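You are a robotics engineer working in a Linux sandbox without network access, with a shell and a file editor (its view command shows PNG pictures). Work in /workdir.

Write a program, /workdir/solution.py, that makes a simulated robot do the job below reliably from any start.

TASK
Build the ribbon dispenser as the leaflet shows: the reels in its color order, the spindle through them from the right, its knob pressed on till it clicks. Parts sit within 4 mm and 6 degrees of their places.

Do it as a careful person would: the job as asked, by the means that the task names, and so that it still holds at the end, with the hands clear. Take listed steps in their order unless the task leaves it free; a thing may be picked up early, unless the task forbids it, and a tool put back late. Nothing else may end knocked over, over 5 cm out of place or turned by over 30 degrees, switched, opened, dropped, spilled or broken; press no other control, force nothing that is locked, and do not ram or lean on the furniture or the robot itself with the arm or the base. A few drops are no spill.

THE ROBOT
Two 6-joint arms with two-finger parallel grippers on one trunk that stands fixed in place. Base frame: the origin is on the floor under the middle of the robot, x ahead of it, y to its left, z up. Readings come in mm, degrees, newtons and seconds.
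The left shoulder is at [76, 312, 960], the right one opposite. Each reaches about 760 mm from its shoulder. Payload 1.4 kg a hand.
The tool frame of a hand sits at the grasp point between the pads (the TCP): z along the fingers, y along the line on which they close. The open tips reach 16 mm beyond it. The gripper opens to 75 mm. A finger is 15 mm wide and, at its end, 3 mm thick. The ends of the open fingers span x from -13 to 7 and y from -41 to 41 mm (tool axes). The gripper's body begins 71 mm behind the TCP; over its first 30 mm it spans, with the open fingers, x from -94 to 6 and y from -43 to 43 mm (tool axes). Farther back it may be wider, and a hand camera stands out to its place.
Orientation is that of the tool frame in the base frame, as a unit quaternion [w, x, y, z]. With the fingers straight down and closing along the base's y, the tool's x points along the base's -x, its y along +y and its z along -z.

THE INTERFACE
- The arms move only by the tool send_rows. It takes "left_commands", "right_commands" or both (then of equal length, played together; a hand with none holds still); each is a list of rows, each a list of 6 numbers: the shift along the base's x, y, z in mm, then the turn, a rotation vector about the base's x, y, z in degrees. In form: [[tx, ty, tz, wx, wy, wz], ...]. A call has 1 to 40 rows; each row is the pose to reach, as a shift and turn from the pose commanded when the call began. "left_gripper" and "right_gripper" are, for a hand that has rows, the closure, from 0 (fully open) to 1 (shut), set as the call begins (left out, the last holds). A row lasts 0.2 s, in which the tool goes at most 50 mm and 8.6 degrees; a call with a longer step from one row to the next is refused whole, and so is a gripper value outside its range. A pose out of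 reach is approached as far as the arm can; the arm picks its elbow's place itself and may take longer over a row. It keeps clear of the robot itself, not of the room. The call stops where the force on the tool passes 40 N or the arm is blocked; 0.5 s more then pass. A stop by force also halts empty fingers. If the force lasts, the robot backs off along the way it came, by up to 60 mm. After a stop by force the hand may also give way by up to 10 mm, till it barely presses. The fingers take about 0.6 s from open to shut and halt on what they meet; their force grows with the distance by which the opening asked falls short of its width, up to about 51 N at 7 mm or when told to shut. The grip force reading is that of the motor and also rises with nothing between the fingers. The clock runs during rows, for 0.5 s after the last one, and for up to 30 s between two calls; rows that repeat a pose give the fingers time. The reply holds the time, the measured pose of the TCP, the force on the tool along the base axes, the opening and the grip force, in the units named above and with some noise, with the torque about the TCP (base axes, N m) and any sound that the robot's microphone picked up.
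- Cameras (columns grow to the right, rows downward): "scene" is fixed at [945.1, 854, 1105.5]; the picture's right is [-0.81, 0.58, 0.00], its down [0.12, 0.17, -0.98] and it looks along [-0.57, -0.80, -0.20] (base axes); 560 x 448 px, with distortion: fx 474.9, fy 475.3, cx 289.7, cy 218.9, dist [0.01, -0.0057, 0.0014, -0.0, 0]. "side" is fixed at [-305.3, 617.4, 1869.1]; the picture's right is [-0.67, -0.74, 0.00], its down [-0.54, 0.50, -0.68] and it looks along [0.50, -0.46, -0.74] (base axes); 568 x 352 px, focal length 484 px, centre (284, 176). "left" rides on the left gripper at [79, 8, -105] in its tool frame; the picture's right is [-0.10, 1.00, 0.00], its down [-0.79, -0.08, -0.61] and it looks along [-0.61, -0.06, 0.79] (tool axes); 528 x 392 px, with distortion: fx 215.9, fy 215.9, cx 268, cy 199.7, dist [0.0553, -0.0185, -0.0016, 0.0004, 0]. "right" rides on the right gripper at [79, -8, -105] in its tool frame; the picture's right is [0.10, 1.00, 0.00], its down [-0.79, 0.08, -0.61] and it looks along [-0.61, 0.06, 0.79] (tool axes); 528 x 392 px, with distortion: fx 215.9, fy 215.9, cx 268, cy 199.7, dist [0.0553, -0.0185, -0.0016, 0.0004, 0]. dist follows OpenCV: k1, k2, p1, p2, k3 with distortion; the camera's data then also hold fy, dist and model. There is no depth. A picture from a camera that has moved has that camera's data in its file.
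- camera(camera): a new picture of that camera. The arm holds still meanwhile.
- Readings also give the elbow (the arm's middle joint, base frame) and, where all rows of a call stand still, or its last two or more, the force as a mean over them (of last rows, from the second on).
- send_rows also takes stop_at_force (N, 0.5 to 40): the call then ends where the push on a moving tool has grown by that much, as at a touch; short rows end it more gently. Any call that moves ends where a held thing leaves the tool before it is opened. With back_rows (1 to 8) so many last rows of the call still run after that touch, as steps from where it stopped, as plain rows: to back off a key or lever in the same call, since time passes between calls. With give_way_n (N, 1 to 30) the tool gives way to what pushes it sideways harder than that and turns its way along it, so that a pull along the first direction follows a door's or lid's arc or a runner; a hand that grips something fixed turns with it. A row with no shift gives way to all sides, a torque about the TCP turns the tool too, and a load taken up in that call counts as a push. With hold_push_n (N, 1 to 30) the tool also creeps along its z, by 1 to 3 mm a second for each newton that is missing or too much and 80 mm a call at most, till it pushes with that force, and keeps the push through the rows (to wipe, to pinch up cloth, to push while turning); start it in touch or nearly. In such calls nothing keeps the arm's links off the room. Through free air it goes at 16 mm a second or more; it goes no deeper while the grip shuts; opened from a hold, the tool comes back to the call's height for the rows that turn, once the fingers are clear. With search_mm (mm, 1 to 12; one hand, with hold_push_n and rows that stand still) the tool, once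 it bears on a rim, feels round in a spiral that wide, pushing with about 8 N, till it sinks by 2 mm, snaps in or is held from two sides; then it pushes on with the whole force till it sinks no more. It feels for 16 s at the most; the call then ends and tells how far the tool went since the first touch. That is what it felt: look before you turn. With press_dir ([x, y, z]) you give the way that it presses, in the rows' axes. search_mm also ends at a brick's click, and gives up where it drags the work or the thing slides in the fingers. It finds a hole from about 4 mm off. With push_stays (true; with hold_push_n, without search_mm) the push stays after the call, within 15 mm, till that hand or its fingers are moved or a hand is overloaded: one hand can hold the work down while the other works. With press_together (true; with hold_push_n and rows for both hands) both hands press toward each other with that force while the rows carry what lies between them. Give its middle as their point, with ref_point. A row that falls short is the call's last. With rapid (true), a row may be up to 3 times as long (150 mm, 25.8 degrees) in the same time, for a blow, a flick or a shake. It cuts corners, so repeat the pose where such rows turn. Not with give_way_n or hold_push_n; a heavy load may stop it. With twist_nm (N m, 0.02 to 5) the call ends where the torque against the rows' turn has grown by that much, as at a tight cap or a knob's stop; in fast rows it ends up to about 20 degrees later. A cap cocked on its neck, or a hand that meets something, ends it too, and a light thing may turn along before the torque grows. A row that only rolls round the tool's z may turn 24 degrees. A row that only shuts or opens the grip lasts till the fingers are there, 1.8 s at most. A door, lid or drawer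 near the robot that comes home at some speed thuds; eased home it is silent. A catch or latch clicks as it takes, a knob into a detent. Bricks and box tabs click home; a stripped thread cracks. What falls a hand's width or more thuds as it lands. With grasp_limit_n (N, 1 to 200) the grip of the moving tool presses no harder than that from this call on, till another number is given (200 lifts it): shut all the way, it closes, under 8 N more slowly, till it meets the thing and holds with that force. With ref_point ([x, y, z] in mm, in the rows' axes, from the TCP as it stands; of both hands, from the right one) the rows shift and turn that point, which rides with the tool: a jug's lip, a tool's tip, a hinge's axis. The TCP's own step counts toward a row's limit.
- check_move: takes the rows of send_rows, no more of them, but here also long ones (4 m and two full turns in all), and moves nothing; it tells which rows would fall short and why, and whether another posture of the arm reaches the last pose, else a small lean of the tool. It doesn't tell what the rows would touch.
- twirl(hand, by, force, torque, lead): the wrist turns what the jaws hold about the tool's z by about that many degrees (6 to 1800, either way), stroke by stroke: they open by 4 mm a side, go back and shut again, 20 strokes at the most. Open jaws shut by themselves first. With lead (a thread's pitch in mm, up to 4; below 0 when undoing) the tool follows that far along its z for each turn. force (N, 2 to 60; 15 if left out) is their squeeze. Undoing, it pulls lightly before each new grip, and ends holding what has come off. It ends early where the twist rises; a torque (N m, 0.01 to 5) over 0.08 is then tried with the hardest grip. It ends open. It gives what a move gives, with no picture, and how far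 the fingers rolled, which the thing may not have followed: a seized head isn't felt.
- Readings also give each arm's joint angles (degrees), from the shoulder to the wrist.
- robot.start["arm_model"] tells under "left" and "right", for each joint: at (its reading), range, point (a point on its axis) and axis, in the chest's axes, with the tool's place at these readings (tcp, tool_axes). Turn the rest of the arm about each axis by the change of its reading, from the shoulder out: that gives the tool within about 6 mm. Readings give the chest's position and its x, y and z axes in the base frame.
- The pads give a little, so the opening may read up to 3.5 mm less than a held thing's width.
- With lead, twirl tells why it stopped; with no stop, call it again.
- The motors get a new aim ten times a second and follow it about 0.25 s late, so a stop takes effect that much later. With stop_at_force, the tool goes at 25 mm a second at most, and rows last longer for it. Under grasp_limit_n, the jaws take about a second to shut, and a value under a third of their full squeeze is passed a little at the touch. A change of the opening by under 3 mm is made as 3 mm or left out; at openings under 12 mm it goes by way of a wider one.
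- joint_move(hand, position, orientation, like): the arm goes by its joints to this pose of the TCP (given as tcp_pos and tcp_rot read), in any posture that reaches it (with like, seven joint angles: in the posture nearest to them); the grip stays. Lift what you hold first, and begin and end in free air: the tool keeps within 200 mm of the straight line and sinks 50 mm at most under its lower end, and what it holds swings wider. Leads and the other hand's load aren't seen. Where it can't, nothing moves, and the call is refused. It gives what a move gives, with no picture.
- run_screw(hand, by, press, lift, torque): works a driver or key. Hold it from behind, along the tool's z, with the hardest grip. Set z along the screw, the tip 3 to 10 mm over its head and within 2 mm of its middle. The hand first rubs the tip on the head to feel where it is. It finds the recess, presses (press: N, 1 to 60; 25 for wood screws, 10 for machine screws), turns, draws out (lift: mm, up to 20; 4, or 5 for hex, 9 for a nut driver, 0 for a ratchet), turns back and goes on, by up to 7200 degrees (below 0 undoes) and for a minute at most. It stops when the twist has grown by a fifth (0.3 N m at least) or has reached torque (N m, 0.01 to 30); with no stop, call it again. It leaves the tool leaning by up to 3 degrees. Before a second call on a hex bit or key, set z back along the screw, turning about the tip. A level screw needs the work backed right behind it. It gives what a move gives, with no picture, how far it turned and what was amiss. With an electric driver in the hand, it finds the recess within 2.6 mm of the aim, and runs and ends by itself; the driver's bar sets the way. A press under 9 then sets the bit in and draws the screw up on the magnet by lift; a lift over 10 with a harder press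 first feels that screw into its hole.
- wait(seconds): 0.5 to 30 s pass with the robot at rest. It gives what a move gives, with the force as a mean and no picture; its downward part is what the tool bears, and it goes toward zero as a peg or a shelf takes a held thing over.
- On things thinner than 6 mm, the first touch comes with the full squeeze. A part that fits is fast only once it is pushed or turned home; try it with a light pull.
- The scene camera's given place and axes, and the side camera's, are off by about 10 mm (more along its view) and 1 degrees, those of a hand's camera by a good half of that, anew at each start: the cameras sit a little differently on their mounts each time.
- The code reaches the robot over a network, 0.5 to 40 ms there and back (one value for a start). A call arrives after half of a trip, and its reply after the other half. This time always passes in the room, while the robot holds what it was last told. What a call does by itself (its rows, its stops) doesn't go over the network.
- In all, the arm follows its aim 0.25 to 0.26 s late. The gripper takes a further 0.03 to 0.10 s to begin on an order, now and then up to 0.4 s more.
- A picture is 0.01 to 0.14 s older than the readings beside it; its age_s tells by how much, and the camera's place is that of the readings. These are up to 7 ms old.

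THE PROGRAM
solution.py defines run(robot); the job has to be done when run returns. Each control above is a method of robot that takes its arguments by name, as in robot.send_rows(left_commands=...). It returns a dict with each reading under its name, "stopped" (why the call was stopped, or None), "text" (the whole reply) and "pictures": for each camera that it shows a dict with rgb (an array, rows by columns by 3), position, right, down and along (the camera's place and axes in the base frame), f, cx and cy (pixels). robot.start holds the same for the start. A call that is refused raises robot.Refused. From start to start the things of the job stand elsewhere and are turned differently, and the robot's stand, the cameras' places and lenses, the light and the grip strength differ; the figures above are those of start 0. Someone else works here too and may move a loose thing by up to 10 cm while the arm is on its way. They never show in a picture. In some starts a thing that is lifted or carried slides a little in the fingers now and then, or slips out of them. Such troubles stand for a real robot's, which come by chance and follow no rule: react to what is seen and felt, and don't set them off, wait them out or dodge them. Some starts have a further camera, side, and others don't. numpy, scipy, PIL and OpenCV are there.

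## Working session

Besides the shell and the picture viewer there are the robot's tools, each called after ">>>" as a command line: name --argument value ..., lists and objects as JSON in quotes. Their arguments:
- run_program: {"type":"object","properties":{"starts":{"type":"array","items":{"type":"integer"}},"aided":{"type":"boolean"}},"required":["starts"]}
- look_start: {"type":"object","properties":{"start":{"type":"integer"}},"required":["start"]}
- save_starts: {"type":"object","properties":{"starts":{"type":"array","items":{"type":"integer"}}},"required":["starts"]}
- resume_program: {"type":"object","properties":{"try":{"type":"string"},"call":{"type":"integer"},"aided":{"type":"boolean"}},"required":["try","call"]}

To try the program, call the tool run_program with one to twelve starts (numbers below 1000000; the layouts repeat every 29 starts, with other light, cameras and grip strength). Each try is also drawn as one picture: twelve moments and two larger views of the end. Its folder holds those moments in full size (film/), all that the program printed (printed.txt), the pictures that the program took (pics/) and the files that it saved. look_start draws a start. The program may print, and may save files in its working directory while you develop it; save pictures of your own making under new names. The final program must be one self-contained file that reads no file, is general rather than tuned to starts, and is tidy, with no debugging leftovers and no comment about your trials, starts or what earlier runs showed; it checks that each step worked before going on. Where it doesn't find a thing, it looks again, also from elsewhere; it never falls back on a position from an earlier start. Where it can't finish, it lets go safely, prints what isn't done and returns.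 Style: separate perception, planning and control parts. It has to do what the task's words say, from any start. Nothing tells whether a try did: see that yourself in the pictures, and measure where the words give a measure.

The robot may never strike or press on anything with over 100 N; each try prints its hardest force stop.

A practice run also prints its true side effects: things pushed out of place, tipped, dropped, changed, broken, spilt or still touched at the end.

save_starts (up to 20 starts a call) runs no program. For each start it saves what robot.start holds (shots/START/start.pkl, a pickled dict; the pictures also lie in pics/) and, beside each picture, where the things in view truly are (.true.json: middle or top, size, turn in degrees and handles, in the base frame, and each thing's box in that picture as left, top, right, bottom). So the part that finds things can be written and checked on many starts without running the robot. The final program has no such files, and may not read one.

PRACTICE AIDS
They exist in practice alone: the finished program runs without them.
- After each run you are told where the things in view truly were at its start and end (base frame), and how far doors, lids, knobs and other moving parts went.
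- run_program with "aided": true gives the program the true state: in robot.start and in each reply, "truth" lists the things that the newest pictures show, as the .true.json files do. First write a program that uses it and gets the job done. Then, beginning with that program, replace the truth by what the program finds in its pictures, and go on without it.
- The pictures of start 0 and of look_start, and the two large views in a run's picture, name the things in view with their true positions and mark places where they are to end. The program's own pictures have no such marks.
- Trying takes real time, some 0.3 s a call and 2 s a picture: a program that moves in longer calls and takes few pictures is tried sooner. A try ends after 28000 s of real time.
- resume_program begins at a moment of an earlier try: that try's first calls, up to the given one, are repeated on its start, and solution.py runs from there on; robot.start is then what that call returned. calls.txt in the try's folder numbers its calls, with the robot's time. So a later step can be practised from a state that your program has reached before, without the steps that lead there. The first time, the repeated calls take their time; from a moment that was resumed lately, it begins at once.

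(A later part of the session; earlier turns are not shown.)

```bash
cd /workdir && cat src/h_planning.py; sed -n 1,180p src/i_transfer.py
```

```text
# ======================================================================================
# Planning: keeping clear, routes, viewpoints, and how each part gets to its seat
# ======================================================================================

# A shape to keep clear of, with an extra margin for what is not known about it.
Obstacle = namedtuple("Obstacle", "shape pose margin")

BOARD_HALF = np.array([160.0, 420.0])
BOARD, TABLE, TUB, PAPERS, WALL = (Shape([(box(*spans), "grey")], skin_step=400) for spans in (
    ([-160, 160], [-420, 420], [-60, 0]), ([-215, 900], [-900, 900], [-90, TABLE_TOP]), ([0, 500], [460, 900], [TABLE_TOP, 90]),
    ([230, 600], [-900, -480], [TABLE_TOP, 15]), ([-900, 900], [-900, -660], [-90, 900])))
BENCH = [Obstacle(shape, np.eye(4), margin) for shape, margin in ((BOARD, 0), (TABLE, 0), (TUB, 5), (PAPERS, 0), (WALL, 0), (LEAFLET, 3))]
TRUNK = Shape([(box([-200, 140], [-400, 400], [780, 860]), "grey")]
              + [(lathe((35, 860), (35, 1000), count=8) + [60, 300 * side, 0], "grey") for side in (1, -1)], skin_step=200)
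FAR, SLIDE = 30.0, 12.0


def aimed(place, yaw=0, tilt=0, roll=0):
    """A tool pose with the fingers down, tilted away from the robot, swung round by yaw and rolled about the fingers."""
    return shifted(turn(EZ, yaw) @ turn(EY, -tilt) @ turn(EZ, roll) @ turn(EY, 180), place)


def backed(tool, distance):
    return tool @ pose(-distance * EZ)


def hand_bodies(tool, opening):
    """The shapes of a hand; what lies farther from the fingertips is less sure to be where it is meant to be."""
    return [Obstacle(shape, T, 0 if shape in FINGERS.values() else 6) for shape, T in hand_shapes(tool, opening)]


def arm_bodies(arm, q, opening, load=None, as_read=False):
    """The shapes of an arm at one set of joint angles or at many, with a part in its hand.

    as_read places them as the robot's own guard against its other arm does: by the readings, in its base frame.
    """
    frames = chain(arm.side, q) if as_read else arm.model.frames(q)
    tool = frames[..., 6, :, :]
    links = [Obstacle(WRIST_LINK, frames[..., 3, :, :], 6), Obstacle(FOREARM_LINK, frames[..., 2, :, :], 6)]
    return hand_bodies(tool, opening) + links + ([Obstacle(load.shape, tool @ load.in_hand, 0)] if load else [])


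def clearance(bodies, obstacles):
    """For bodies that each have a stack of poses: how far they keep from the obstacles at each, up to about FAR."""
    count = len(bodies[0].pose)
    gaps = np.full(count, FAR)
    middles = np.array([apply(body.pose, [body.shape.middle])[:, 0] for body in bodies])
    reach = np.array([body.shape.radius + body.margin for body in bodies])[:, None]
    for shape, T, margin in obstacles if count else ():
        back = inverse(T)
        least = shape.distance(apply(back, middles), 400.0) - reach - margin
        for k in np.flatnonzero((least < gaps).any(1)):
            rows = np.flatnonzero((least[k] < gaps) & (gaps > -4))
            if len(rows):
                margins = margin + bodies[k].margin
                distances = shape.distance(apply(back @ bodies[k].pose[rows], bodies[k].shape.cloud), FAR + margins)
                gaps[rows] = np.minimum(gaps[rows], distances.min(1) - margins)
    return gaps


def shortfall(value, least, wanted):
    """A cost that is nothing from the wanted value up, grows below it, and is endless under the least."""
    return np.where(value < least, np.inf, 3 * np.clip((wanted - value) / (wanted - least), 0, 1) ** 2)


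class Planner:
    """Plans moves for the rig's arms among the things of the kit."""

    def __init__(self, rig, kit):
        self.rig, self.kit = rig, kit
        self.random = np.random.default_rng(0)

    def obstacles(self, arm, *without):
        """What an arm has to keep clear of, but for the other arm and some parts. Seated reels give a little."""
        parts = [part for part in [self.kit.base] + self.kit.parts if part.lies is not None and not part.holder and part not in without]
        return ([Obstacle(part.shape, part.lies, -3 if part.seated and part in self.kit.reels else 0) for part in parts]
                + [Obstacle(shape, np.eye(4), 0) for shape in FIXTURES] + BENCH + [Obstacle(TRUNK, arm.model.stand, 14)])

    def other_arm(self, arm, margin=6, later=(), as_read=False):
        """The other arm's shapes as it stands, and at joint angles that it will have later."""
        other = self.rig.other(arm)
        return [body._replace(margin=body.margin + margin) for q in [other.q, *later]
                for body in arm_bodies(other, q, other.opening, None if as_read else other.load, as_read)]

    def gauge(self, arm, margin=6, later=()):
        """A function that gives the arm's clearance from everything for a stack of joint angles. A held part may have slid down."""
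        obstacles, guarded = self.obstacles(arm) + self.other_arm(arm, margin, later), self.other_arm(arm, margin, later, True)
        near = origin(chain(-arm.side, self.rig.other(arm).q)[6])

        def gaps(q):
            bodies = arm_bodies(arm, q, arm.opening, arm.load)
            bodies += [bodies[-1]._replace(pose=shifted(bodies[-1].pose, -SLIDE * EZ))] if arm.load else []
            result = clearance(bodies, obstacles)
            rows = (norm(origin(chain(arm.side, q)[:, 6]) - near) > 90) & (result > -4)
            result[rows] = np.minimum(result[rows], clearance(arm_bodies(arm, q[rows], arm.opening, as_read=True), guarded))
            return result
        return gaps

    def rest(self, arm):
        """Joint angles at which an arm is out of the way."""
        return joints_for(arm.side, aimed([300, 380 * arm.side, 1020], 0, 15))[0]

    def _leg_is_clear(self, arm, start, end, gaps, ends, climb):
        """Whether a straight line in joint space keeps clear. From the route's ends on, the room that it needs climbs at this rate."""
        tools = chain(arm.side, np.linspace(start, end, 5))[:, 6]
        count = int(max(norm(np.diff(origin(tools), axis=0)).sum() / 14, abs(end - start).max() / 4)) + 2
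        q = np.linspace(start, end, count)
        places = origin(arm.model.frames(q)[:, 6])
        return (gaps(q) >= np.min([np.minimum(gap - 1 + climb * norm(places - place), 16) for place, gap in ends], 0)).all()

    def route(self, arm, goal):
        """Corners in joint space of a clear way to the goal, or None."""
        gaps, both = self.gauge(arm), np.array([arm.q, goal])
        tools = arm.model.frames(both)[:, 6]
        ends = list(zip(origin(tools), gaps(both)))
        if ends[1][1] < -2:
            return None

        def beside(k):
            poses = np.array([shifted(backed(tools[k], back), up * EZ) for back, up in ((0, 40), (40, 20), (0, 90), (60, 80), (30, 160))])
            return [[]] + [[q] for q in arm.model.joints_for(poses)[arm.model.room(poses) > 2]]

        middles = both.mean(0) + self.random.normal(size=(25, 6)) * [20, 20, 20, 30, 25, 40]
        middles = [[q] for q in np.vstack([self.rest(arm), middles]) if joint_room(q) > 5]
        ways = [first + middle + last + [goal] for first in beside(0) for last in beside(1) for middle in [[]] + middles]
        ways.sort(key=lambda way: abs(np.diff([arm.q] + way, axis=0) * [3, 3, 3, 1, 1, 0.5]).max(1).sum() + 15 * len(way))
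        for climb in (0.3, 0.18, 0.1) if arm.load else (0.1,):
            way = self._first_clear(arm, ways, partial(self._leg_is_clear, arm, gaps=gaps, ends=ends, climb=climb))
            if way is not None:
                return way
        return None

    def _first_clear(self, arm, ways, is_clear):
        """The first of some ways whose legs are all clear, and which the robot's own guard allows."""
        known, refused = {}, 0
        for way in ways:
            legs = [(a.tobytes() + b.tobytes(), a, b) for a, b in zip([arm.q] + way, way)]
            if all(known.get(key, True) for key, _, _ in legs) and len(known) < 250 and refused < 5:
                for key, a, b in legs:
                    if key not in known:
                        known[key] = is_clear(a, b)
                    if not known[key]:
                        break
                else:
                    if arm.may_swing(way):
                        return way
                    refused += 1
        return None

    def viewpoints(self, arm, points, hiding, later, beside=(), downward=40, along=np.zeros(3)):
        """Joint angles, best first, from which an arm's camera sees these points near and from another side than the eyes beside.

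        later are joint angles that the other arm will need; along is a direction whose measure hardly matters.
        """
        middle, across = points.mean(0), np.eye(3) - 0.8 * np.outer(along, along)
        size = norm(points - middle).max()
        azimuth, height, distance = np.radians(np.mgrid[0:360:15, 15:80:12, 0:4].reshape(3, -1))
        distance = max(185, 2.2 * size) + np.degrees(distance) * 58
        outward = np.c_[np.cos(azimuth) * np.cos(height), np.sin(azimuth) * np.cos(height), np.sin(height)]
        eyes = middle + outward * distance[:, None]
        offs = np.array([turn(EZ, roll) @ turn(EY, aside) @ turn(EX, -off) for roll in (0, -35, 35) for aside in (0, -18, 18) for off in (17, 26)])
        tools = pose(eyes, frame(-outward, EZ))[:, None] @ offs @ inverse(arm.model.mount)
        room = arm.model.room(tools)
        cost = shortfall(room, 4, 12) / 6 + np.log(distance / 185)[:, None] * 2 + ((np.degrees(height) - downward) / 35)[:, None] ** 2
        cost += np.linspace(0, 0.2, len(offs))
        gaps = self.gauge(arm, 20, later)
        for shape, T, margin in self.obstacles(arm) + self.other_arm(arm, 20, later):
            cost[shape.distance(apply(inverse(T), eyes), 100.0) < 45 + margin] = np.inf
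        for k in np.flatnonzero(np.isfinite(cost).any(1)):
            hidden = np.zeros(len(points), bool)
            for shape, T in hiding:
                hidden |= shape.hides(apply(inverse(T), eyes[k]), apply(inverse(T), points), 2)
            alike = max([1 - np.sin(np.radians(angle_between(across @ outward[k], across @ (eye - middle)))) for eye in beside], default=0)
            cost[k] += 4 * hidden.mean() + 2.5 * alike + 0.1 * np.argsort(np.argsort(cost[k]))
        order = np.argsort(cost, axis=None)[:min(np.isfinite(cost).sum(), 2400)]
        for first in range(0, len(order), 60):
            q = arm.model.joints_for(tools.reshape(-1, 4, 4)[order[first:first + 60]])
            yield from q[gaps(q) > 14]
# An arm with one of its grasps on a part, and what it costs to come by it or to finish with it.
Hold = namedtuple("Hold", "arm grasp cost")

# A change of hold: who takes the part, with the part at which pose, in the air or from the mat.
Change = namedtuple("Change", "taker station in_air")

STAND_OFF = 45.0
LIFT = 30.0


def open_width(grasp, spare=22):
    return min(grasp.width + spare, 75)


def lowest_point(tools, opening):
    return np.min([apply(T, shape.corners)[..., 2].min(1) - margin for shape, T, margin in hand_bodies(tools, opening)], 0)


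class Transfer:
    """Chooses how a part gets to its seat: with one grasp, or changed from hand to hand or by way of the mat."""

    def __init__(self, planner, part):
        self.planner, self.part, self.kind, self.kit = planner, part, part.kind, planner.kit
        self.arms = planner.rig.arms
        self.obstacles = {arm: planner.obstacles(arm, part) for arm in self.arms}
        self.grasps = [grasp._replace(tool=alike @ grasp.tool) for grasp in self.kind.grasps for alike in self.kind.symmetries]

    def _strain(self, arm, ways, openings, wanted=6.0, keep=None):
        """What it costs an arm to pass through each row of tool poses, for nearness to its joints' ends and to things."""
        cost = shortfall(arm.model.room(ways).min(1), 1.5, 11) + shortfall(origin(ways[:, 0] @ arm.model.mount)[:, 2], 10, 60)
        rows = np.argsort(cost)[:min(np.isfinite(cost).sum(), keep or len(cost))]
        cost[np.setdiff1d(np.arange(len(cost)), rows)] = np.inf
        for step in range(ways.shape[1]):
            rows = rows[np.isfinite(cost[rows])]
            bodies = arm_bodies(arm, arm.model.joints_for(ways[rows, step]), openings[rows])
            cost[rows] += shortfall(clearance(bodies, self.obstacles[arm]), 0.5, wanted) / (1 + step)
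        return cost

    def present_hold(self):
        return Hold(self.part.holder, self.part.grasp._replace(tool=inverse(self.part.in_hand)), 0)

    def _take_cost(self, arm, tools, grasps):
        ways = np.stack([tools, backed(tools, STAND_OFF), shifted(tools, self.way_out())], 1)
        return self._strain(arm, ways, np.array([open_width(grasp) for grasp in grasps]))

    def way_out(self):
        """The shift that frees the part from where it lies: back along its way in if it is on that, else up."""
        way_in = self.kit.way_in(self.part)
        if self.kit.guided(self.part) and way_in[2] > -0.5:
            return -way_in * (self.kind.entry - self.kit.progress(self.part)[0] + 15)
        return LIFT * EZ

    def seat_way(self, tools):
        """For poses of the tool with the part at home: those, and the poses on the way in and after letting go."""
        way_in = self.kit.way_in(self.part)
        return np.stack([tools, shifted(tools, -way_in * (self.kind.entry + self.kind.lead)), shifted(tools, -way_in * self.kind.entry / 2),
                         backed(tools, 30)], -3)

    def _seat_cost(self, arm, tools, grasps, spare=4):
        return self._strain(arm, self.seat_way(tools), np.array([grasp.width + spare for grasp in grasps]))

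    def _holds(self, T, cost_of, grasps):
        """Each arm's best holds on the part at a pose, one for each grasp whatever the part's symmetry."""
        holds, count = [], len(self.kind.symmetries)
        grasps = [grasp._replace(tool=alike @ grasp.tool) for grasp in grasps for alike in self.kind.symmetries]
        for arm in self.arms:
            costs = cost_of(arm, T @ np.array([grasp.tool for grasp in grasps]), grasps) + [grasp.cost for grasp in grasps]
            best = costs.reshape(-1, count).argmin(1) + np.arange(0, len(grasps), count)
            holds += [Hold(arm, grasps[k], costs[k]) for k in best if np.isfinite(costs[k])]
        return holds

    def _alike(self, holds):
        """The best of the holds that only the part's symmetry tells apart."""
        best = {}
        for hold in sorted(holds, key=lambda hold: hold.cost):
            best.setdefault((hold.arm, self._family(hold.grasp)), hold)
        return list(best.values())

    def _family(self, grasp):
        return min(tuple(np.round(T[:3].ravel(), 1) + 0.0) for T in self.kind.symmetries @ grasp.tool)

    def _spread(self, holds):
        return [hold._replace(grasp=hold.grasp._replace(tool=T)) for hold in holds for T in self.kind.symmetries @ hold.grasp.tool]

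    def seat_for(self, spare=4):
        """The best pose of the tool with the held part at home, and its cost with so much room to spare for the fingers."""
        arm, grasp, _ = self.present_hold()
        tools = self.kit.home(self.part) @ self.kind.symmetries @ grasp.tool
        costs = self._seat_cost(arm, tools, [grasp] * len(tools), spare)
        return tools[np.argmin(costs)], costs.min()

    def hold_in_seat(self, arm):
        """The best grasp for one arm on the part where it lies: along its axis, but with the camera not looking at it end on."""
        tools = self.part.lies @ np.array([grasp.tool for grasp in self.grasps])
        costs = self._strain(arm, np.stack([tools, backed(tools, STAND_OFF)], 1), np.array([open_width(grasp) for grasp in self.grasps]))
        axis, sights = self.part.lies[:3, 2], unit(origin(self.part.lies) - origin(tools @ arm.model.mount))
        costs += [grasp.cost for grasp in self.grasps] + 2 * (1 - tools[:, :3, 2] @ axis) + 5 * np.maximum(sights @ axis - 0.8, 0)
        if not np.isfinite(costs).any():
            raise Setback(f"the {self.part.name} can't be held in its seat")
        return self.grasps[np.argmin(costs)]

    def _air_stations(self, count=1500):
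        """Poses of the part at which it may change hands, low over the mat, and their costs."""
        random = self.planner.random
        places = apply(self.arms[0].model.stand, random.uniform([340, -130, 749 + 95], [470, 130, 749 + 200], (count, 3)))
        places[:, 0] = np.clip(places[:, 0], -100, 20)
        poses = pose(places, Rotation.random(count, rng=random).as_matrix())
        return poses, places[:, 2] / 200 + 6 * (self.kind is KNOB_KIND)

    def _mat_stations(self, rests, grasp):
        """Poses in which the part may be laid on a free piece of the mat, with this grasp uppermost, and their costs."""
        rests = np.array([min(rest @ self.kind.symmetries, key=lambda T: (T @ grasp.tool)[2, 2]) for rest in rests])
        places = np.mgrid[-100:101:40, -320:321:40, 0:1].reshape(3, -1).T
        poses = (shifted(turn(EZ, np.arange(0, 360, 20.0))[:, None], places).reshape(-1, 1, 4, 4) @ rests).reshape(-1, 4, 4)
        poses = poses[(abs(apply(poses, self.kind.shape.corners[::5])[..., :2]) < MAT_HALF - 15).all((1, 2))]
        poses = poses[self.planner.random.permutation(len(poses))[:1500]]
        bench = {id(obstacle) for obstacle in BENCH}
        gaps = clearance([Obstacle(self.kind.shape, poses, 0)], [o for o in self.obstacles[self.arms[0]] if id(o) not in bench])
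        may_roll = self.kind.round & (abs(poses[:, 2, 2]) < 0.5)
        return poses[gaps > 15], (shortfall(gaps, 15, FAR) / 3 + 2.5 + 3 * may_roll)[gaps > 15]

    def spot_aside(self, hold):
        """Where the part can be let go of on the mat from this hold, or as near over it as the fingers allow."""
        arm, opening, (stations, costs) = hold.arm, open_width(hold.grasp, 16), self._mat_stations(self.kind.rests, hold.grasp)
        tools = stations @ hold.grasp.tool
        raised = np.maximum(2 - lowest_point(tools, opening), 0)
        tools = shifted(tools, np.outer(raised, EZ))
        ways = np.stack([tools, backed(tools, STAND_OFF), shifted(tools, LIFT * EZ)], 1)
        costs = costs + raised / 2 + shortfall(arm.model.room(ways).min(1), 5, 16)
        rows = np.argsort(costs)[:40]
        costs = costs[rows] + self._strain(arm, ways[rows], np.full(len(rows), opening))
        if not np.isfinite(costs).any():
            raise Setback(f"no place is found to lay the {self.part.name} down")
        return tools[rows[np.argmin(costs)]] @ inverse(hold.grasp.tool)

    def _reach(self, holds, stations, air):
        """What each hold costs at each station as far as the joints and the mat tell."""
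        table = np.zeros((len(holds), len(stations)))
        for k, hold in enumerate(holds):
            tools = stations @ hold.grasp.tool
            table[k] = shortfall(hold.arm.model.room(tools), 5, 16)
            lowest = lowest_point(tools, hold.grasp.width + 10)
            table[k] += shortfall(lowest, 15, 35) if air else shortfall(lowest, 0.5, 4)
            table[k] += np.maximum((tools @ hold.arm.model.mount)[:, 2, 2] + 0.6, 0) * 2
        return table

    def _hands_apart(self, giver, takers):
        """What it costs to have one hand on the part while each of some others comes for it, or the first draws back."""
        tools = np.array([taker.grasp.tool for taker in takers])
        openings = np.array([open_width(taker.grasp) for taker in takers])
        held = hand_bodies(giver.grasp.tool, giver.grasp.width) + hand_bodies(backed(giver.grasp.tool, 10), open_width(giver.grasp, 14))[:2]
        gaps = clearance(hand_bodies(tools, openings), held)
        near = gaps > 0
        gaps[near] = np.minimum(gaps[near], clearance(hand_bodies(tools[near], np.array([t.grasp.width for t in takers])[near])[:2], held))
        return shortfall(gaps, 3, 18)

    def _station_cost(self, giver, taker, station, air):
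        """The full cost of one change of hold."""
        give, take = station @ giver.grasp.tool, station @ taker.grasp.tool
        raised = give if air else shifted(give, LIFT * EZ)
        cost = self._strain(giver.arm, np.array([[give, backed(give, STAND_OFF), raised]]), np.array([open_width(giver.grasp, 14)]), 20 if air else 6)
        raised = take if air else shifted(take, LIFT * EZ)
        cost += self._strain(taker.arm, np.array([[take, backed(take, STAND_OFF), raised]]), np.array([open_width(taker.grasp)]), 20 if air else 6)
        if air and np.isfinite(cost[0]):
            standing = arm_bodies(giver.arm, giver.arm.model.joints_for(give), giver.grasp.width)
            coming = arm_bodies(taker.arm, taker.arm.model.joints_for(np.array([take, backed(take, STAND_OFF)])), open_width(taker.grasp))
            cost += shortfall(clearance(coming[2:], standing[2:]).min(), 12, FAR)
            cost += shortfall(clearance([Obstacle(self.kind.shape, station[None], 0)], self.obstacles[giver.arm]), 15, FAR)
        return cost[0]

    def _changes(self, givers, takers):
        """The cheapest changes of hold at first sight, as (cost, giver, taker, station, in the air)."""
        options, rests = [], self.kind.rests[:1] if self.part in self.kit.reels else self.kind.rests
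        for air, (stations, costs) in ((True, self._air_stations()), (False, self._mat_stations(rests, givers[0].grasp))):
            give = self._reach(givers, stations, air)
            usable = np.isfinite(give).any(0)
            stations, costs, give = stations[usable], costs[usable], give[:, usable]
            take = self._reach(takers, stations, air) + np.array([taker.cost for taker in takers])[:, None]
            for giver, row in zip(givers, give):
                total = giver.cost + row + costs + take
```

```bash
cd /workdir && sed -n 181,400p src/i_transfer.py; cat src/m_control.py
```

```text
                if air:
                    rows = [k for k, taker in enumerate(takers) if taker.arm is not giver.arm and np.isfinite(total[k]).any()]
                    apart_cost = np.full(len(takers), np.inf)
                    apart_cost[rows] = self._hands_apart(giver, [takers[k] for k in rows]) if rows else 0
                    total += apart_cost[:, None]
                for k, s in zip(*np.unravel_index(np.argsort(total, axis=None)[:12], total.shape)):
                    if np.isfinite(total[k, s]):
                        options.append((total[k, s], total[k, s] - row[s] - take[k, s] + takers[k].cost, giver, takers[k], stations[s], air))
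        return sorted(options, key=lambda option: option[0])

    def _best_change(self, givers, takers):
        best = (np.inf,)
        for k, (rough, fixed, giver, taker, station, air) in enumerate(self._changes(givers, takers)[:60] if givers and takers else ()):
            if rough < best[0] or k < 8:
                best = min(best, (max(rough, fixed + self._station_cost(giver, taker, station, air)), giver, taker, station, air), key=lambda b: b[0])
        return best

    def plan(self, changes=0):
        """The next hold and the change that follows it, or None to go straight to the seat. The more changes so far, the sooner None."""
        part = self.part
        starts = [self.present_hold()] if part.holder else self._alike(self._holds(part.lies, self._take_cost, self.kind.grasps))
        if not starts:
            raise OutOfReach(f"the {part.name} can't be taken where it lies")
        finals = self._alike(self._holds(self.kit.home(part), self._seat_cost, [grasp for grasp in self.kind.grasps if grasp.final]))
        if part is self.kit.knob:
            finals = [hold for hold in finals if hold.arm.side > 0]
        seat_costs = {(hold.arm, self._family(hold.grasp)): hold.cost - hold.grasp.cost for hold in finals}
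        if part.holder:
            allowed = part.grasp.final and any(hold.arm is part.holder for hold in finals)
            direct = [(self.seat_for()[1] if allowed else np.inf, starts[0])]
        else:
            direct = [(hold.cost + seat_costs.get((hold.arm, self._family(hold.grasp)), np.inf), hold) for hold in starts]
        cost, hold = min(direct, key=lambda option: option[0])
        if cost < 4.5 + 5 * changes:
            return hold, None
        starts = sorted(starts, key=lambda hold: hold.cost)[:16]
        finals = sorted(finals, key=lambda hold: hold.cost)[:20]
        change = self._best_change(starts, self._spread(finals))
        if np.isfinite(cost) and cost < change[0] + 2:
            return hold, None
        if not np.isfinite(change[0]):
            change = self._best_change(starts, self._spread(self._between(finals)))
        if not np.isfinite(change[0]):
            return starts[0], Change(None, self.spot_aside(starts[0]), False)
        return change[1], Change(*change[2:])

    def _between(self, finals):
        """Holds from which one more change leads to a final one."""
        picks = self.planner.random.permutation(len(self.kind.grasps))[:40]
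        holds = [Hold(arm, self.kind.grasps[k], self.kind.grasps[k].cost) for arm in self.arms for k in picks]
        best = {}
        for rough, _, giver, *_ in self._changes(holds, self._spread(finals[:8])):
            best.setdefault(id(giver), giver._replace(cost=rough))
        return list(best.values())[:max(4, 100 // len(self.kind.symmetries))]


# A level push on a part: the part's poses before and after, where it is touched, and the push's direction and length.
Stroke = namedtuple("Stroke", "before after place way length cost")


def off_board(points):
    """How far points lie beyond the board's edges; below zero over it."""
    return (abs(points[..., :2]) - BOARD_HALF).max(-1)


class Raking(Transfer):
    """Chooses how the shut fingertips push a part that no grasp reaches."""

    STEP, STEPS = 10.0, 9

    def _levelled(self, T, floor):
        """The part's pose once it lies flat again, on the floor given or on what holds it higher."""
        up = T[:3, np.argmax(abs(T[2, :3]))]
        T = pose(origin(T), turn_onto(up * np.sign(up[2]), EZ) @ T[:3, :3])
        return shifted(T, EZ * max(floor - apply(T, self.kind.shape.corners)[:, 2].min(), 0))

    def _slid(self, T, point, way, stops):
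        """The poses through which the part slides and turns when this point of it is pushed; it pivots about a stop that it meets."""
        cloud, poses = self.kind.shape.cloud, [T]
        gyration = (norm((apply(T, cloud) - origin(T))[:, :2]) ** 2).mean()

        def gaps(at):
            return np.min([shape.distance(apply(at, cloud) + 4 * EZ, FAR) for shape in stops], 0)

        least = min(gaps(T).min() - 0.5, 0)
        for _ in range(self.STEPS):
            lever = np.cross(apply(T, point) - origin(T), way)[2]
            slide = self.STEP / (1 + lever ** 2 / gyration)
            free = nudged(T, np.r_[slide * way, 0, 0, np.degrees(slide * lever / gyration)])
            met = apply(T, cloud)[gaps(free) < least]
            levers = np.cross(apply(T, point) - met, way)[:, 2]
            if not len(met):
                T = free
            elif (levers > 35).all() or (levers < -35).all():
                k = np.argmin(abs(levers))
                T = pose(met[k]) @ turn(EZ, np.degrees(self.STEP / levers[k])) @ pose(-met[k]) @ T
            else:
                break
            poses.append(T)
        return np.array(poses)

    def _safe_steps(self, poses, on_table):
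        """Through how many of these poses the part may go: clear of other things, and gaining foothold on the board if it has little."""
        shape = self.kind.shape
        things = [Obstacle(other, at, 0) for other, at in self.kit.things(self.part) + [(TUB, np.eye(4)), (PAPERS, np.eye(4))] if other not in FIXTURES]
        gaps = clearance([Obstacle(shape, poses, 0)], things)
        foothold = -off_board(apply(poses, shape.cloud)).min(1)
        gaining = on_table | (foothold > np.minimum(foothold[0] + 0.4 * self.STEP * np.arange(len(poses)), 30))
        return np.cumprod(((gaps > min(gaps[0] - 0.5, 5)) & gaining & (origin(poses)[:, 0] > -120))[1:]).sum()

    def _strokes(self, T):
        """Pushes on the sides of the part at a pose. Those cost more that take it into the room where the leaflet may stand."""
        shape, strokes = self.kind.shape, {}
        points, normals, cloud = apply(T, shape.skin), shape.normal @ T[:3, :3].T, apply(T, shape.cloud)
        on_table = bool(off_board(cloud).min() > -2)
        flat = self._levelled(T, TABLE_TOP * on_table)
        for k in np.flatnonzero(abs(normals[:, 2]) < 0.5):
            way, beside, patch = -unit(normals[k] * [1, 1, 0]), (cloud - points[k]) * [1, 1, 0], tuple(np.r_[shape.skin[k] / 20, shape.normal[k]].round())
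            top, across = cloud[norm(beside) < 9, 2].max(), np.cross(beside, way)[:, 2]
            if patch not in strokes and min(across.max(), -across.min()) > 10:
                poses, strokes[patch] = self._slid(flat, shape.skin[k], way, FIXTURES + [BOARD] * on_table), []
                depths = np.maximum.accumulate(-LEAFLET.distance(apply(poses, shape.corners) * [1, 1, 0] + 30 * EZ).min(1))
                for n in range(self._safe_steps(poses, on_table), 1, -2):
                    floor = TABLE_TOP * (off_board(points[k] + np.outer([-25, n * self.STEP], way)).min() > 12)
                    cost = max(floor + 11.5 - top, 0) / 2 + max(depths[n] - max(depths[0], 0), 0) / 4 + way[0] * np.sign(points[k, 0])
                    place = np.r_[points[k, :2], np.clip(top - 9, floor + 3.5, 10)]
                    if top > floor + 6.5:
                        strokes[patch].append(Stroke(T, poses[n], place, way, n * self.STEP, cost + self.planner.random.uniform(3, 4)))
        return sum(strokes.values(), [])

    def _pusher(self, stroke):
        """The best way to make a stroke: its cost, the arm, and the tool's poses at both ends."""
        best = (np.inf, None)
        yaw, tilt, roll, gap = np.array(list(itertools.product((-24, -12, 0, 12, 24), (0, 20, 32, 40, 46, 52, 58), range(-90, 91, 30), (9, 16, 24)))).T
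        for arm in self.arms:
            outward = stroke.place - apply(arm.model.stand, [60, 300 * arm.side, 960])
            tools = aimed(0 * EZ, yaw + np.degrees(np.arctan2(outward[1], outward[0])), tilt, roll)
            tips = apply(tools, box([-4, 6], [-3, 3], [16]))
            tools = shifted(tools, stroke.place - np.outer(gap, stroke.way) - np.c_[tips.mean(1)[:, :2], tips[..., 2].min(1)])
            ways, shut = np.stack([tools, shifted(tools, np.outer(gap + stroke.length, stroke.way)), shifted(tools, LIFT * EZ)], 1), 0 * gap
            costs = tilt / 40 + gap / 20 + self._strain(arm, ways, shut, 3)
            rows = np.isfinite(costs)
            costs[rows] += shortfall(clearance(hand_bodies(tools[rows], shut[rows]), [Obstacle(self.kind.shape, stroke.before, 0)]), 1.5, 4)
            best = min(best, (costs.min(), arm, *ways[np.argmin(costs), :2]), key=lambda option: option[0])
        return best

    def plan(self):
        """The first of the fewest strokes after which the part can be taken, with its arm and the tool's poses at both ends."""
        T, tools = self.part.lies, np.array([grasp.tool for grasp in self.grasps])
        if self.kind.round and abs(T[2, 2]) < 0.5:
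            raise Setback(f"the {self.part.name} can't be taken, and would roll away from a push")
        tools = tools[lowest_point(T @ tools, 40) > apply(T, self.kind.shape.corners)[:, 2].min()]

        def onward(start, cost, first):
            for stroke in self._strokes(start):
                remoteness = max(14 - max(arm.model.room(stroke.after @ tools).max() for arm in self.arms), 0)
                yield cost + stroke.cost + remoteness / 20, cost + stroke.cost, stroke, first

        queue, reached, best = list(onward(T, 0, None)), [T], (np.inf, None)
        while queue and len(reached) < 120:
            hope, cost, stroke, first = queue.pop(np.argmin([entry[0] for entry in queue]))
            if hope > best[0] - 4:
                break
            if norm(difference(np.array(reached), stroke.after) * [1, 1, 1, 2, 2, 2]).min() < 12:
                continue
            effort, *push = self._pusher(stroke)
            if effort < 7:
                cost, first = cost + effort / 2, first or (stroke, *push)
                taking = min([1.5 * hold.cost for hold in self._holds(stroke.after, self._take_cost, self.kind.grasps)] + [hope + 30])
                best = min(best, (cost + taking, first), key=lambda option: option[0])
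                reached.append(stroke.after)
                queue += onward(stroke.after, cost, first)
        if best[1] is None:
            raise Setback(f"the {self.part.name} can't be reached")
        return best[1]
# ======================================================================================
# Control: the joints are soft and stick, so commands lead them and readings close the loop.
# ======================================================================================


class Setback(Exception):
    """A step did not go as meant; looking again and planning anew may mend it."""


class Blocked(Setback):
    """The robot ended a call because a tool stayed far behind its command."""


class OutOfReach(Setback):
    """No grasp reaches a part where it lies."""


class GiveUp(Exception):
    """The job can't be finished."""


def eased(start, end, count):
    share = (1 - np.cos(np.arange(1, count + 1) / count * np.pi)) / 2
    return start + np.outer(share, end - start)


class Arm:
    """One arm: its readings, where it truly is, and the commands that take it along a path of joint angles."""

    STIFFNESS = np.array([1.4, 1.4, 1.4, 0.17, 0.17, 0.17])
    FRICTION = np.array([0.48, 0.5, 1.0, 1.42, 1.08, 0.9])
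    FRICTION_UNDER_LOAD = np.array([0, 0.135, 0.03, 0, 0, 0])
    SAG = np.array([0, -0.15, -0.15, 0, 0, 0])
    SCATTER = np.array([0.15, 0.15, 0.25, 0.22, 0.18, 0.18])

    def __init__(self, rig, name, reply):
        self.rig, self.name, self.side = rig, name, SIDES[name]
        self.model = ArmModel(self.side)
        self.q, self.way = read_joints(name, reply), np.zeros(6)
        self.command = self.q
        self.lag = np.zeros((2, 6))
        self.load, self.snagged = None, False
        self.read(reply)

    def read(self, reply):
        q = read_joints(self.name, reply)
        self.way = np.clip(self.way + (q - self.q) / 0.17, -1, 1)
        self.q, self.opening = q, reply[self.name + "_opening"]
        self.leant = any("leant" in line and self.name in line for line in reply["text"].splitlines())

    def tool(self):
        return self.model.frames(self.q, self.way)[6]

    def jacobian(self, point):
        """How a point of the board frame that rides with the tool shifts and turns for a degree of each joint."""
        return twist(*joint_lines(self.side, self.model.frames(self.q, self.way)), point).T

    def bend(self, force, point):
        """By how much the command must lead the joints for the tool to push with this force at this point."""
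        return np.degrees(self.jacobian(point)[:3].T @ force) / 1000 / self.STIFFNESS

    def resting(self, q):
        """The command under which joints at q feel no pull either way."""
        return q + self.SAG + self.lag.mean(0)

    def leading(self, q, way):
        """The command under which joints that move this way come to q."""
        band = self.FRICTION + self.FRICTION_UNDER_LOAD * abs(weight_torques(self.side, q))
        return self.resting(q) + way * (band + (self.lag[1] - self.lag[0]) / 2)

    def _ways(self, path):
        steps = np.diff(np.vstack([self.q, path]), axis=0)
        return np.sign(steps) * np.clip(abs(steps) / 0.02, 0, 1)

    def follow(self, path, free=True):
        """Goes along joint angles, one a row. In free air it learns from how far the joints end off."""
        path, start, way = np.array(path), self.q, self._ways(path)
        commands = list(self.leading(path, way))
        self.rig.send({self: commands + 2 * commands[-1:] + [self.resting(path[-1])]})
        if free:
            miss = difference(chain(self.side, path[-1])[6], chain(self.side, self.q)[6])
            self.snagged = self.leant or norm(miss[:3]) > 12 and norm(miss[3:]) > 3
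            if self.snagged:
                raise Setback(f"the {self.name} arm has met something")
            short = np.clip(path[-1] - self.q, -0.6, 0.6)
            stuck = abs(self.q - start) < 0.04
            short = np.where(stuck, way[-1] * 0.4, short)
            self.lag += 0.3 * short * [way[-1] <= -1, way[-1] >= 1]
            self.lag = np.clip(self.lag, -1, 1)

    def _through(self, corners):
        """Joint angles along straight lines in joint space from corner to corner."""
        path = []
        for start, end in zip([self.q] + corners[:-1], corners):
            tools = chain(self.side, np.linspace(start, end, 5))[:, 6]
            length = norm(np.diff(origin(tools), axis=0)).sum()
            path += list(eased(start, end, int(max(length / 20, abs(end - start).max() / 4)) + 3))

    def swing(self, corners):
        self.follow(self._through(corners))

    def may_swing(self, corners, later=()):
        """Whether the robot's guard lets the arm go this way past its other arm, and then lets that go to later joint angles."""
        path, other = self._through(corners), self.rig.other(self)
        path = list(self.leading(path, self._ways(path))[::-1][::len(path) // (40 - len(later)) + 1][::-1])
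        rows = {self.name: self.rows(np.array(path + path[-1:] * len(later)))}
        if len(later):
            rows[other.name] = other.rows(np.array([other.command] * len(path) + list(later)))
        for before, row in zip(rows[self.name], rows[self.name][1:]):
            row[3:] = min(row[3:], row[3:] - 360 * unit(row[3:]), key=lambda turned: norm(turned - before[3:]))
        try:
            return "other arm" not in self.rig.robot.check_move(**{name + "_commands": own.tolist() for name, own in rows.items()})["text"]
        except self.rig.robot.Refused:
            return True

    def straight(self, start, target, step):
        """Joint angles along a straight line of the tool."""
        way = difference(target, start)
        tools = nudged(start, eased(0 * way, way, int(max(norm(way[:3]) / step, norm(way[3:]) * 2.5 / step)) + 2))
        if self.model.room(tools).min() < min(0.5, self.model.room(start) - 0.3):
            raise Setback(f"the {self.name} arm can't follow a line")
        return self.model.joints_for(tools, self.way)

    def line(self, target, step=7.0, free=True):
        self.follow(self.straight(self.tool(), target, step), free)

    def _misses(self, target, points, metric):
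        """The scaled misses of points that ride with the tool, and how each joint changes them."""
        tool = self.tool()
        here = apply(tool, points)
        miss = np.c_[apply(target, points) - here, np.tile(difference(target, tool)[3:], (len(here), 1))]
        scale = metric / np.sqrt(len(here))
        return (miss @ scale.T).ravel(), np.vstack([scale @ self.jacobian(point) for point in here])

    def miss(self, target, points, metric):
        return norm(self._misses(target, points, metric)[0])

    def inch(self, target, points, metric, free=True):
        """One small step toward a pose, by those few joints whose scatter is worth their help.

        points ride with the tool, and metric scales their misses and the turn so that 1 is good enough.
        Gives False, and stays, where the tool is there.
        """
        miss, J = self._misses(target, points, metric)
        if norm(miss) < 1:
            return False
        best = (np.inf, None)
        for chosen in np.array(list(itertools.product((0, 1), repeat=6)))[1:]:
            step = np.linalg.solve((J * chosen).T @ (J * chosen) + 0.02 * np.eye(6), (J * chosen).T @ miss)
            left = norm(miss - J @ step) ** 2 + 0.5 * ((J * chosen * self.SCATTER) ** 2).sum()
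            best = min(best, (left, step), key=lambda option: option[0])
        self.follow([self.q + best[1]], free)
        return True

    def settle(self, target, points, metric, tries=6):
        """Inches till the tool is at the pose; tells whether it got there. If not, it may be touching, and has learnt nothing."""
        lag = self.lag.copy()
        if all(self.inch(target, points, metric) for _ in range(tries)):
            self.lag = lag
            return False
        return True

    def stroke_for(self, point, direction):
        """The one joint that takes a point most nearly this way: its degrees for each mm gained, and the point's shift for that."""
        J = self.jacobian(point)
        gain = direction @ J[:3]
        k = np.argmax(abs(gain) / norm(J[:3].T) - 0.3 / np.maximum(abs(gain), 1e-3))
        return np.eye(6)[k] / gain[k], J[:3, k] / gain[k]

    def relax(self):
        self.rig.send({self: [self.resting(self.q)] * 2})

    def grip(self, opening, force=200):
        self.rig.send({self: [self.command] * 3}, **{self.name + "_gripper": 1 - min(opening, 75) / 75, "grasp_limit_n": force})

    def jump(self, q):
        """A move by the robot's own joint planner, after which the command is known whatever it was."""
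        tool = chain(self.side, q)[6]
        reply = self.rig.robot.joint_move(hand=self.name, position=origin(tool).tolist(), like=np.insert(q, 2, 0).tolist(),
                                          orientation=np.roll(Rotation.from_matrix(tool[:3, :3]).as_quat(), 1).tolist())
        self.command = q
        self.rig.read(reply)

    def rows(self, commands):
        return difference(chain(self.side, commands)[:, 6], chain(self.side, self.command)[6])


def tolerances(axes, shifts, turns):
    """A metric for Arm.inch: the misses that are good enough along and about these axes."""
    return np.kron(np.eye(2), axes[:3, :3].T) / np.r_[shifts, turns][:, None]


class Rig:
    """The robot's two arms and its calls."""

    def __init__(self, robot):
        self.robot = robot
        self.arms = [Arm(self, name, robot.start) for name in SIDES]
        self.clicked = False

    def other(self, arm):
        return self.arms[arm is self.arms[0]]

    def read(self, reply):
        for arm in self.arms:
            arm.read(reply)
        self.clicked |= any("heard" in line and ("snap" in line or "click" in line) for line in reply["text"].splitlines())

    def send(self, commands, **options):
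        """Plays joint commands, equally many for each arm named, in rows short enough to be taken."""
        paths = {arm: np.vstack([arm.command, path]) for arm, path in commands.items()}
        steps = [difference(tools[1:], tools[:-1]) for tools in (chain(arm.side, path)[:, 6] for arm, path in paths.items())]
        counts = np.max([np.maximum(norm(step[:, :3]) / 44, norm(step[:, 3:]) / 7.6) for step in steps], 0).astype(int) + 1
        paths = {arm: np.vstack([np.linspace(a, b, count + 1)[1:] for a, b, count in zip(path, path[1:], counts)])
                 for arm, path in paths.items()}
        for first in range(0, counts.sum(), 40):
            rows = {arm.name + "_commands": arm.rows(path[first:first + 40]).tolist() for arm, path in paths.items()}
            reply = self.robot.send_rows(**rows, **options)
            self.read(reply)
            for arm, path in paths.items():
                arm.command = path[first:first + 40][-1]
            if reply["stopped"] or "out of reach" in reply["text"]:
                self._regain(paths)
                reason = reply["stopped"] or "out of reach"
                raise (Blocked if "blocked" in reason else Setback)(f"a move ended early ({reason})")

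    def _regain(self, arms):
        for arm in arms:
            try:
                arm.jump(arm.q)
            except self.robot.Refused:
                arm.command = arm.q

    def sight(self, arm):
        return Sight(arm.q, arm.way, Picture(self.robot.camera(camera=arm.name)["pictures"][arm.name]))
```

```bash
cd /workdir && cat src/n_moving.py src/o_scouting.py src/p_handling.py
```

```text
class Mover:
    """Moves the arms through free air."""

    def __init__(self, planner):
        self.planner, self.rig = planner, planner.rig

    def travel(self, arm, q, alone=True):
        """Takes an arm to these joint angles; alone, the other arm is parked first if it is in the way."""
        other = self.rig.other(arm)
        if alone and clearance(arm_bodies(arm, q[None], arm.opening, arm.load), self.planner.other_arm(arm, 50))[0] < FAR:
            self.park(other)
        way = self.planner.route(arm, q)
        if way is None and alone:
            self.park(other)
            way = self.planner.route(arm, q)
        if way is None:
            raise Setback(f"no clear way is found for the {arm.name} arm")
        arm.swing(way)

    def park(self, arm):
        rest = self.planner.rest(arm)
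        if abs(arm.q - rest).max() > 3:
            self.travel(arm, rest, alone=False)

    def to_view(self, arm, points, hiding, later=(), **wishes):
        """Takes an arm to where its camera sees these points well, while the other stays; tells whether it got there."""
        for q in itertools.islice(self.planner.viewpoints(arm, points, hiding, later, **wishes), 8):
            way = self.planner.route(arm, q)
            if way is not None and (not len(later) or arm.may_swing(way, later)):
                arm.swing(way)
                return True
        return False

    def open_hand(self, arm, widest):
        """Opens the fingers as far toward the widest as there is room."""
        openings = np.arange(arm.opening + 5, max(widest, arm.opening + 5) + 1, 2.0)
        obstacles = self.planner.obstacles(arm, arm.load) + self.planner.other_arm(arm, 0)
        gaps = clearance(hand_bodies(np.array([arm.tool()] * len(openings)), openings)[:2], obstacles)
        arm.relax()
        arm.grip(openings[max(np.sum(np.minimum.accumulate(gaps) > 3) - 1, 0)])

    def draw_back(self, arm, distance=STAND_OFF):
        """Takes the tool away from what it is near, along the clearest of a few straight lines."""
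        tool = arm.tool()
        ways = unit([-tool[:3, 2], EZ - 2 * tool[:3, 2], EZ - tool[:3, 2] / 2, EZ, arm.side * EY, -EX])
        obstacles = self.planner.obstacles(arm) + self.planner.other_arm(arm, 0)
        costs = 0.3 * np.arange(len(ways))
        for k, way in enumerate(ways):
            tools = shifted(tool, np.outer(np.linspace(0.15, 1, 6) * distance, way))
            gaps = clearance(arm_bodies(arm, arm.model.joints_for(tools), arm.opening, arm.load), obstacles)
            costs[k] += np.maximum(4 - gaps, 0).mean() + 100 * (arm.model.room(tools).min() < min(0.5, arm.model.room(tool) - 0.3))
        arm.line(shifted(tool, distance * ways[np.argmin(costs)]), free=False)
class Scout:
    """Carries the cameras to where they find the board and the parts."""

    # Tool poses of the first look round: x, y, z, yaw, tilt and roll for the left arm, mirrored for the right.
    SURVEY = ((340, 280, 1000, 0, 15, 0), (400, 300, 960, 10, 30, 25), (400, 200, 930, -15, 35, 0), (420, 130, 920, -40, 35, 0),
              (430, 150, 920, 0, 45, 0), (430, 230, 930, -20, 10, -40), (430, 260, 930, -20, 10, 45), (400, 300, 930, -60, 30, 0),
              (400, 380, 960, 0, 20, 0))
    # Places on the board that a search goes round.
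    PLACES = np.array([(x, y, 0) for x in (-120, 20, 150) for y in (-380, -240, -90, 90, 240, 360)], float)

    def __init__(self, mover, watch):
        self.mover, self.watch, self.planner = mover, watch, mover.planner
        self.rig, self.kit = watch.rig, watch.kit

    def survey(self):
        """Finds the board, and in the same pictures the parts; what these don't show well is looked for from elsewhere."""
        for arm in self.rig.arms:
            arm.jump(self.planner.rest(arm))
        sights = []
        for arm in self.rig.arms:
            sights.append([])
            for x, y, z, yaw, tilt, roll in self.SURVEY:
                arm.swing([joints_for(arm.side, aimed([x, y * arm.side, z], yaw * arm.side, tilt, roll * arm.side))[0]])
                sights[-1].append(self.rig.sight(arm))
            arm.swing([self.planner.rest(arm)])
        self.watch.calibrate(sights)
        pictures = [sight.picture for own in sights for sight in own]
        kit = self.kit
        missing = [part for part in [kit.base, kit.rail] + kit.posts + kit.reels + [kit.spindle, kit.knob] if not self.watch.search(part, pictures)]
        for part in missing:
            with suppress(GiveUp, Setback):
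                self.find(part)
        kit.knob.doubtful = kit.rail.doubtful = True
        if all(post.lies is not None for post in kit.posts):
            kit.posts[0].lies, kit.posts[1].lies = sorted((post.lies for post in kit.posts), key=lambda T: T[1, 3])

    def pictures_of(self, points, count, *without):
        """Close pictures of some points from unlike sides, by whichever free arm is nearer."""
        pictures = []
        free = sorted((arm for arm in self.rig.arms if not arm.load), key=lambda arm: norm(apply(arm.model.stand, [60, 300 * arm.side, 960]) - points.mean(0)))
        for _ in range(count):
            for arm in free:
                if not self.rig.other(arm).load:
                    with suppress(Setback):
                        self.mover.park(self.rig.other(arm))
                if self.mover.to_view(arm, points, self.kit.things(*without), beside=[origin(p.pose) for p in pictures], downward=55):
                    pictures.append(self.watch.look(arm))
                    break
        return pictures

    def inspect(self, part):
        """Looks at a part closely from two sides, and finds it anew in those pictures."""
        pictures = self.pictures_of(apply(part.lies, part.shape.sketch), 2, part)
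        if pictures and part is not self.kit.base and self.kit.guided(part) and self.watch.follow(part, pictures) is Seen.THERE:
            return True
        return bool(pictures) and self.watch.search(part, pictures, close=True)

    def review(self):
        """Looks the dispenser over; a part that is not seen in its seat, nor at a closer look, no longer counts as seated."""
        kit = self.kit
        pictures = self.pictures_of(apply(kit.base.lies, FRAME.sketch), 2, kit.base, *kit.parts)
        self.watch.follow(kit.base, pictures)
        for part in [part for part in kit.parts if part.seated]:
            if self.watch.follow(part, pictures) is Seen.GONE or not kit.in_seat(part):
                part.seated = self.inspect(part) and kit.in_seat(part)
                part.doubtful = not part.seated

    def inspect_held(self, part):
        """Looks at a held part with the other hand's camera; tells whether it is found in the fingers."""
        arm = part.holder
        other, pictures = self.rig.other(arm), [self.watch.look(arm)]
        hiding = self.kit.things(part) + [body[:2] for body in arm_bodies(arm, arm.q, arm.opening)]
        for _ in range(2):
            if self.mover.to_view(other, apply(part.pose, part.shape.sketch), hiding, beside=[origin(p.pose) for p in pictures], downward=30):
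                pictures.append(self.watch.look(other))
        return self.watch.follow(part, pictures) is Seen.THERE

    def find(self, part, last_seen=None):
        """Looks for a part round where it was last seen, then all over the board."""
        start = np.zeros(3) if last_seen is None else origin(last_seen) * [1, 1, 0]
        places = self.PLACES[np.argsort(norm(self.PLACES - start))]
        pictures = []
        for place in ([] if last_seen is None else [start]) + list(places):
            part.lies = None
            pictures = pictures[-3:] + self.pictures_of(place + circle(70, 10, 8), 1, part)
            if pictures and self.watch.search(part, pictures) and self.inspect(part):
                return
        part.lies = None
        raise GiveUp(f"the {part.name} is not found")
class Handler:
    """Takes parts, passes them from hand to hand and lays them down."""

    def __init__(self, mover, watch):
        self.mover, self.watch, self.planner = mover, watch, mover.planner
        self.rig, self.kit = watch.rig, watch.kit

    def _see(self, part, arm, tool):
        """Checks in a new picture that the part is where a pose of the tool, given in the part's frame, was planned for."""
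        planned, pictures = part.pose, [self.watch.look(arm)]
        if self.watch.follow(part, pictures) is Seen.GONE:
            if part.holder and not pictures[0].located:
                raise Setback(f"the {part.name} is not seen in the other hand")
            if not part.holder and not part.seated and not self.watch.search(part, pictures):
                part.doubtful = True
                raise Setback(f"the {part.name} is not where it was")
        if not part.holder:
            part.lies = part.kind.nearest(part.lies, planned)
        change = difference(part.pose @ tool, planned @ tool)
        if norm(change[:3]) > 9 or norm(change[3:]) > 12:
            part.doubtful = not part.holder
            raise Setback(f"the {part.name} is {norm(change[:3]):.0f} mm and {norm(change[3:]):.0f} degrees from where it was")

    def grasp(self, part, arm, grasp, alone=True):
        """Closes a hand on a part, where it lies or as the other hand holds it."""
        if abs(arm.opening - open_width(grasp)) > 3:
            arm.grip(open_width(grasp))
        self.mover.travel(arm, arm.model.joints_for(backed(part.pose @ grasp.tool, STAND_OFF)), alone)
        self._see(part, arm, grasp.tool)
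        arm.line(part.pose @ grasp.tool)
        self._see(part, arm, grasp.tool)
        tool = part.pose @ grasp.tool
        arm.settle(tool, [(0, 0, 8)], tolerances(tool, (1.8, 1.5, 1.5), (2.5, 3, 2.5)), 4)
        T = part.pose
        arm.grip(0, part.kind.squeeze)
        if not -4.5 < arm.opening - grasp.width < 3:
            part.doubtful = not part.holder
            raise Setback(f"the fingers stand {arm.opening:.0f} mm apart on the {part.name}")
        if part.holder:
            self.let_go(part)
        arm.load, part.holder, part.grasp, part.seated, part.setbacks_in_hand = part, arm, grasp, False, 0
        part.in_hand = squared(inverse(arm.tool()) @ T, grasp)

    def let_go(self, part):
        arm = part.holder
        self.mover.open_hand(arm, open_width(part.grasp, 16))
        part.lies, part.holder, arm.load = part.pose, None, None
        self.mover.draw_back(arm)

    def measure_hold(self, part):
        if self.watch.follow(part, [self.watch.look(part.holder)]) is Seen.GONE:
            part.doubtful = True
            raise Setback(f"the {part.name} is not seen in the hand")

    def pick(self, part, hold, way_out):
        self.grasp(part, hold.arm, hold.grasp)
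        hold.arm.line(shifted(hold.arm.tool(), way_out), free=False)
        self.measure_hold(part)

    def hand_over(self, part, taker, station):
        giver = part.holder
        self.mover.travel(giver, giver.model.joints_for(station @ inverse(part.in_hand)))
        self.measure_hold(part)
        self.grasp(part, taker.arm, taker.grasp, alone=False)
        self.measure_hold(part)

    def lay_down(self, part, station):
        arm = part.holder
        self.mover.travel(arm, arm.model.joints_for(shifted(station, LIFT * EZ) @ inverse(part.in_hand)))
        self.watch.follow(part, [self.watch.look(arm)])
        arm.line(shifted(station, 0.5 * EZ) @ inverse(part.in_hand), free=False)
        self.let_go(part)
        part.doubtful = self.watch.follow(part, [self.watch.look(arm)]) is not Seen.THERE or part is self.kit.knob

    def rake(self, part):
        """Draws a part that no grasp reaches nearer with the shut fingertips."""
        stroke, arm, start, end = Raking(self.planner, part).plan()
        arm.grip(0, 10)
        self.mover.travel(arm, arm.model.joints_for(shifted(start, LIFT * EZ)))
        self._see(part, arm, inverse(part.lies) @ start)
        arm.line(start)
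        arm.settle(start, [(0, 0, 16)], tolerances(np.eye(4), (2.5, 2.5, 1.2), (3, 3, 3)), 3)
        part.lies, part.doubtful = stroke.after, True
        arm.line(end, step=5, free=False)
        arm.line(shifted(arm.tool(), 1.5 * LIFT * EZ - 8 * stroke.way), free=False)

    def put_aside(self, part):
        """Lays a part on the mat, if it is held."""
        if part.holder:
            transfer = Transfer(self.planner, part)
            self.lay_down(part, transfer.spot_aside(transfer.present_hold()))
            part.doubtful = True
```

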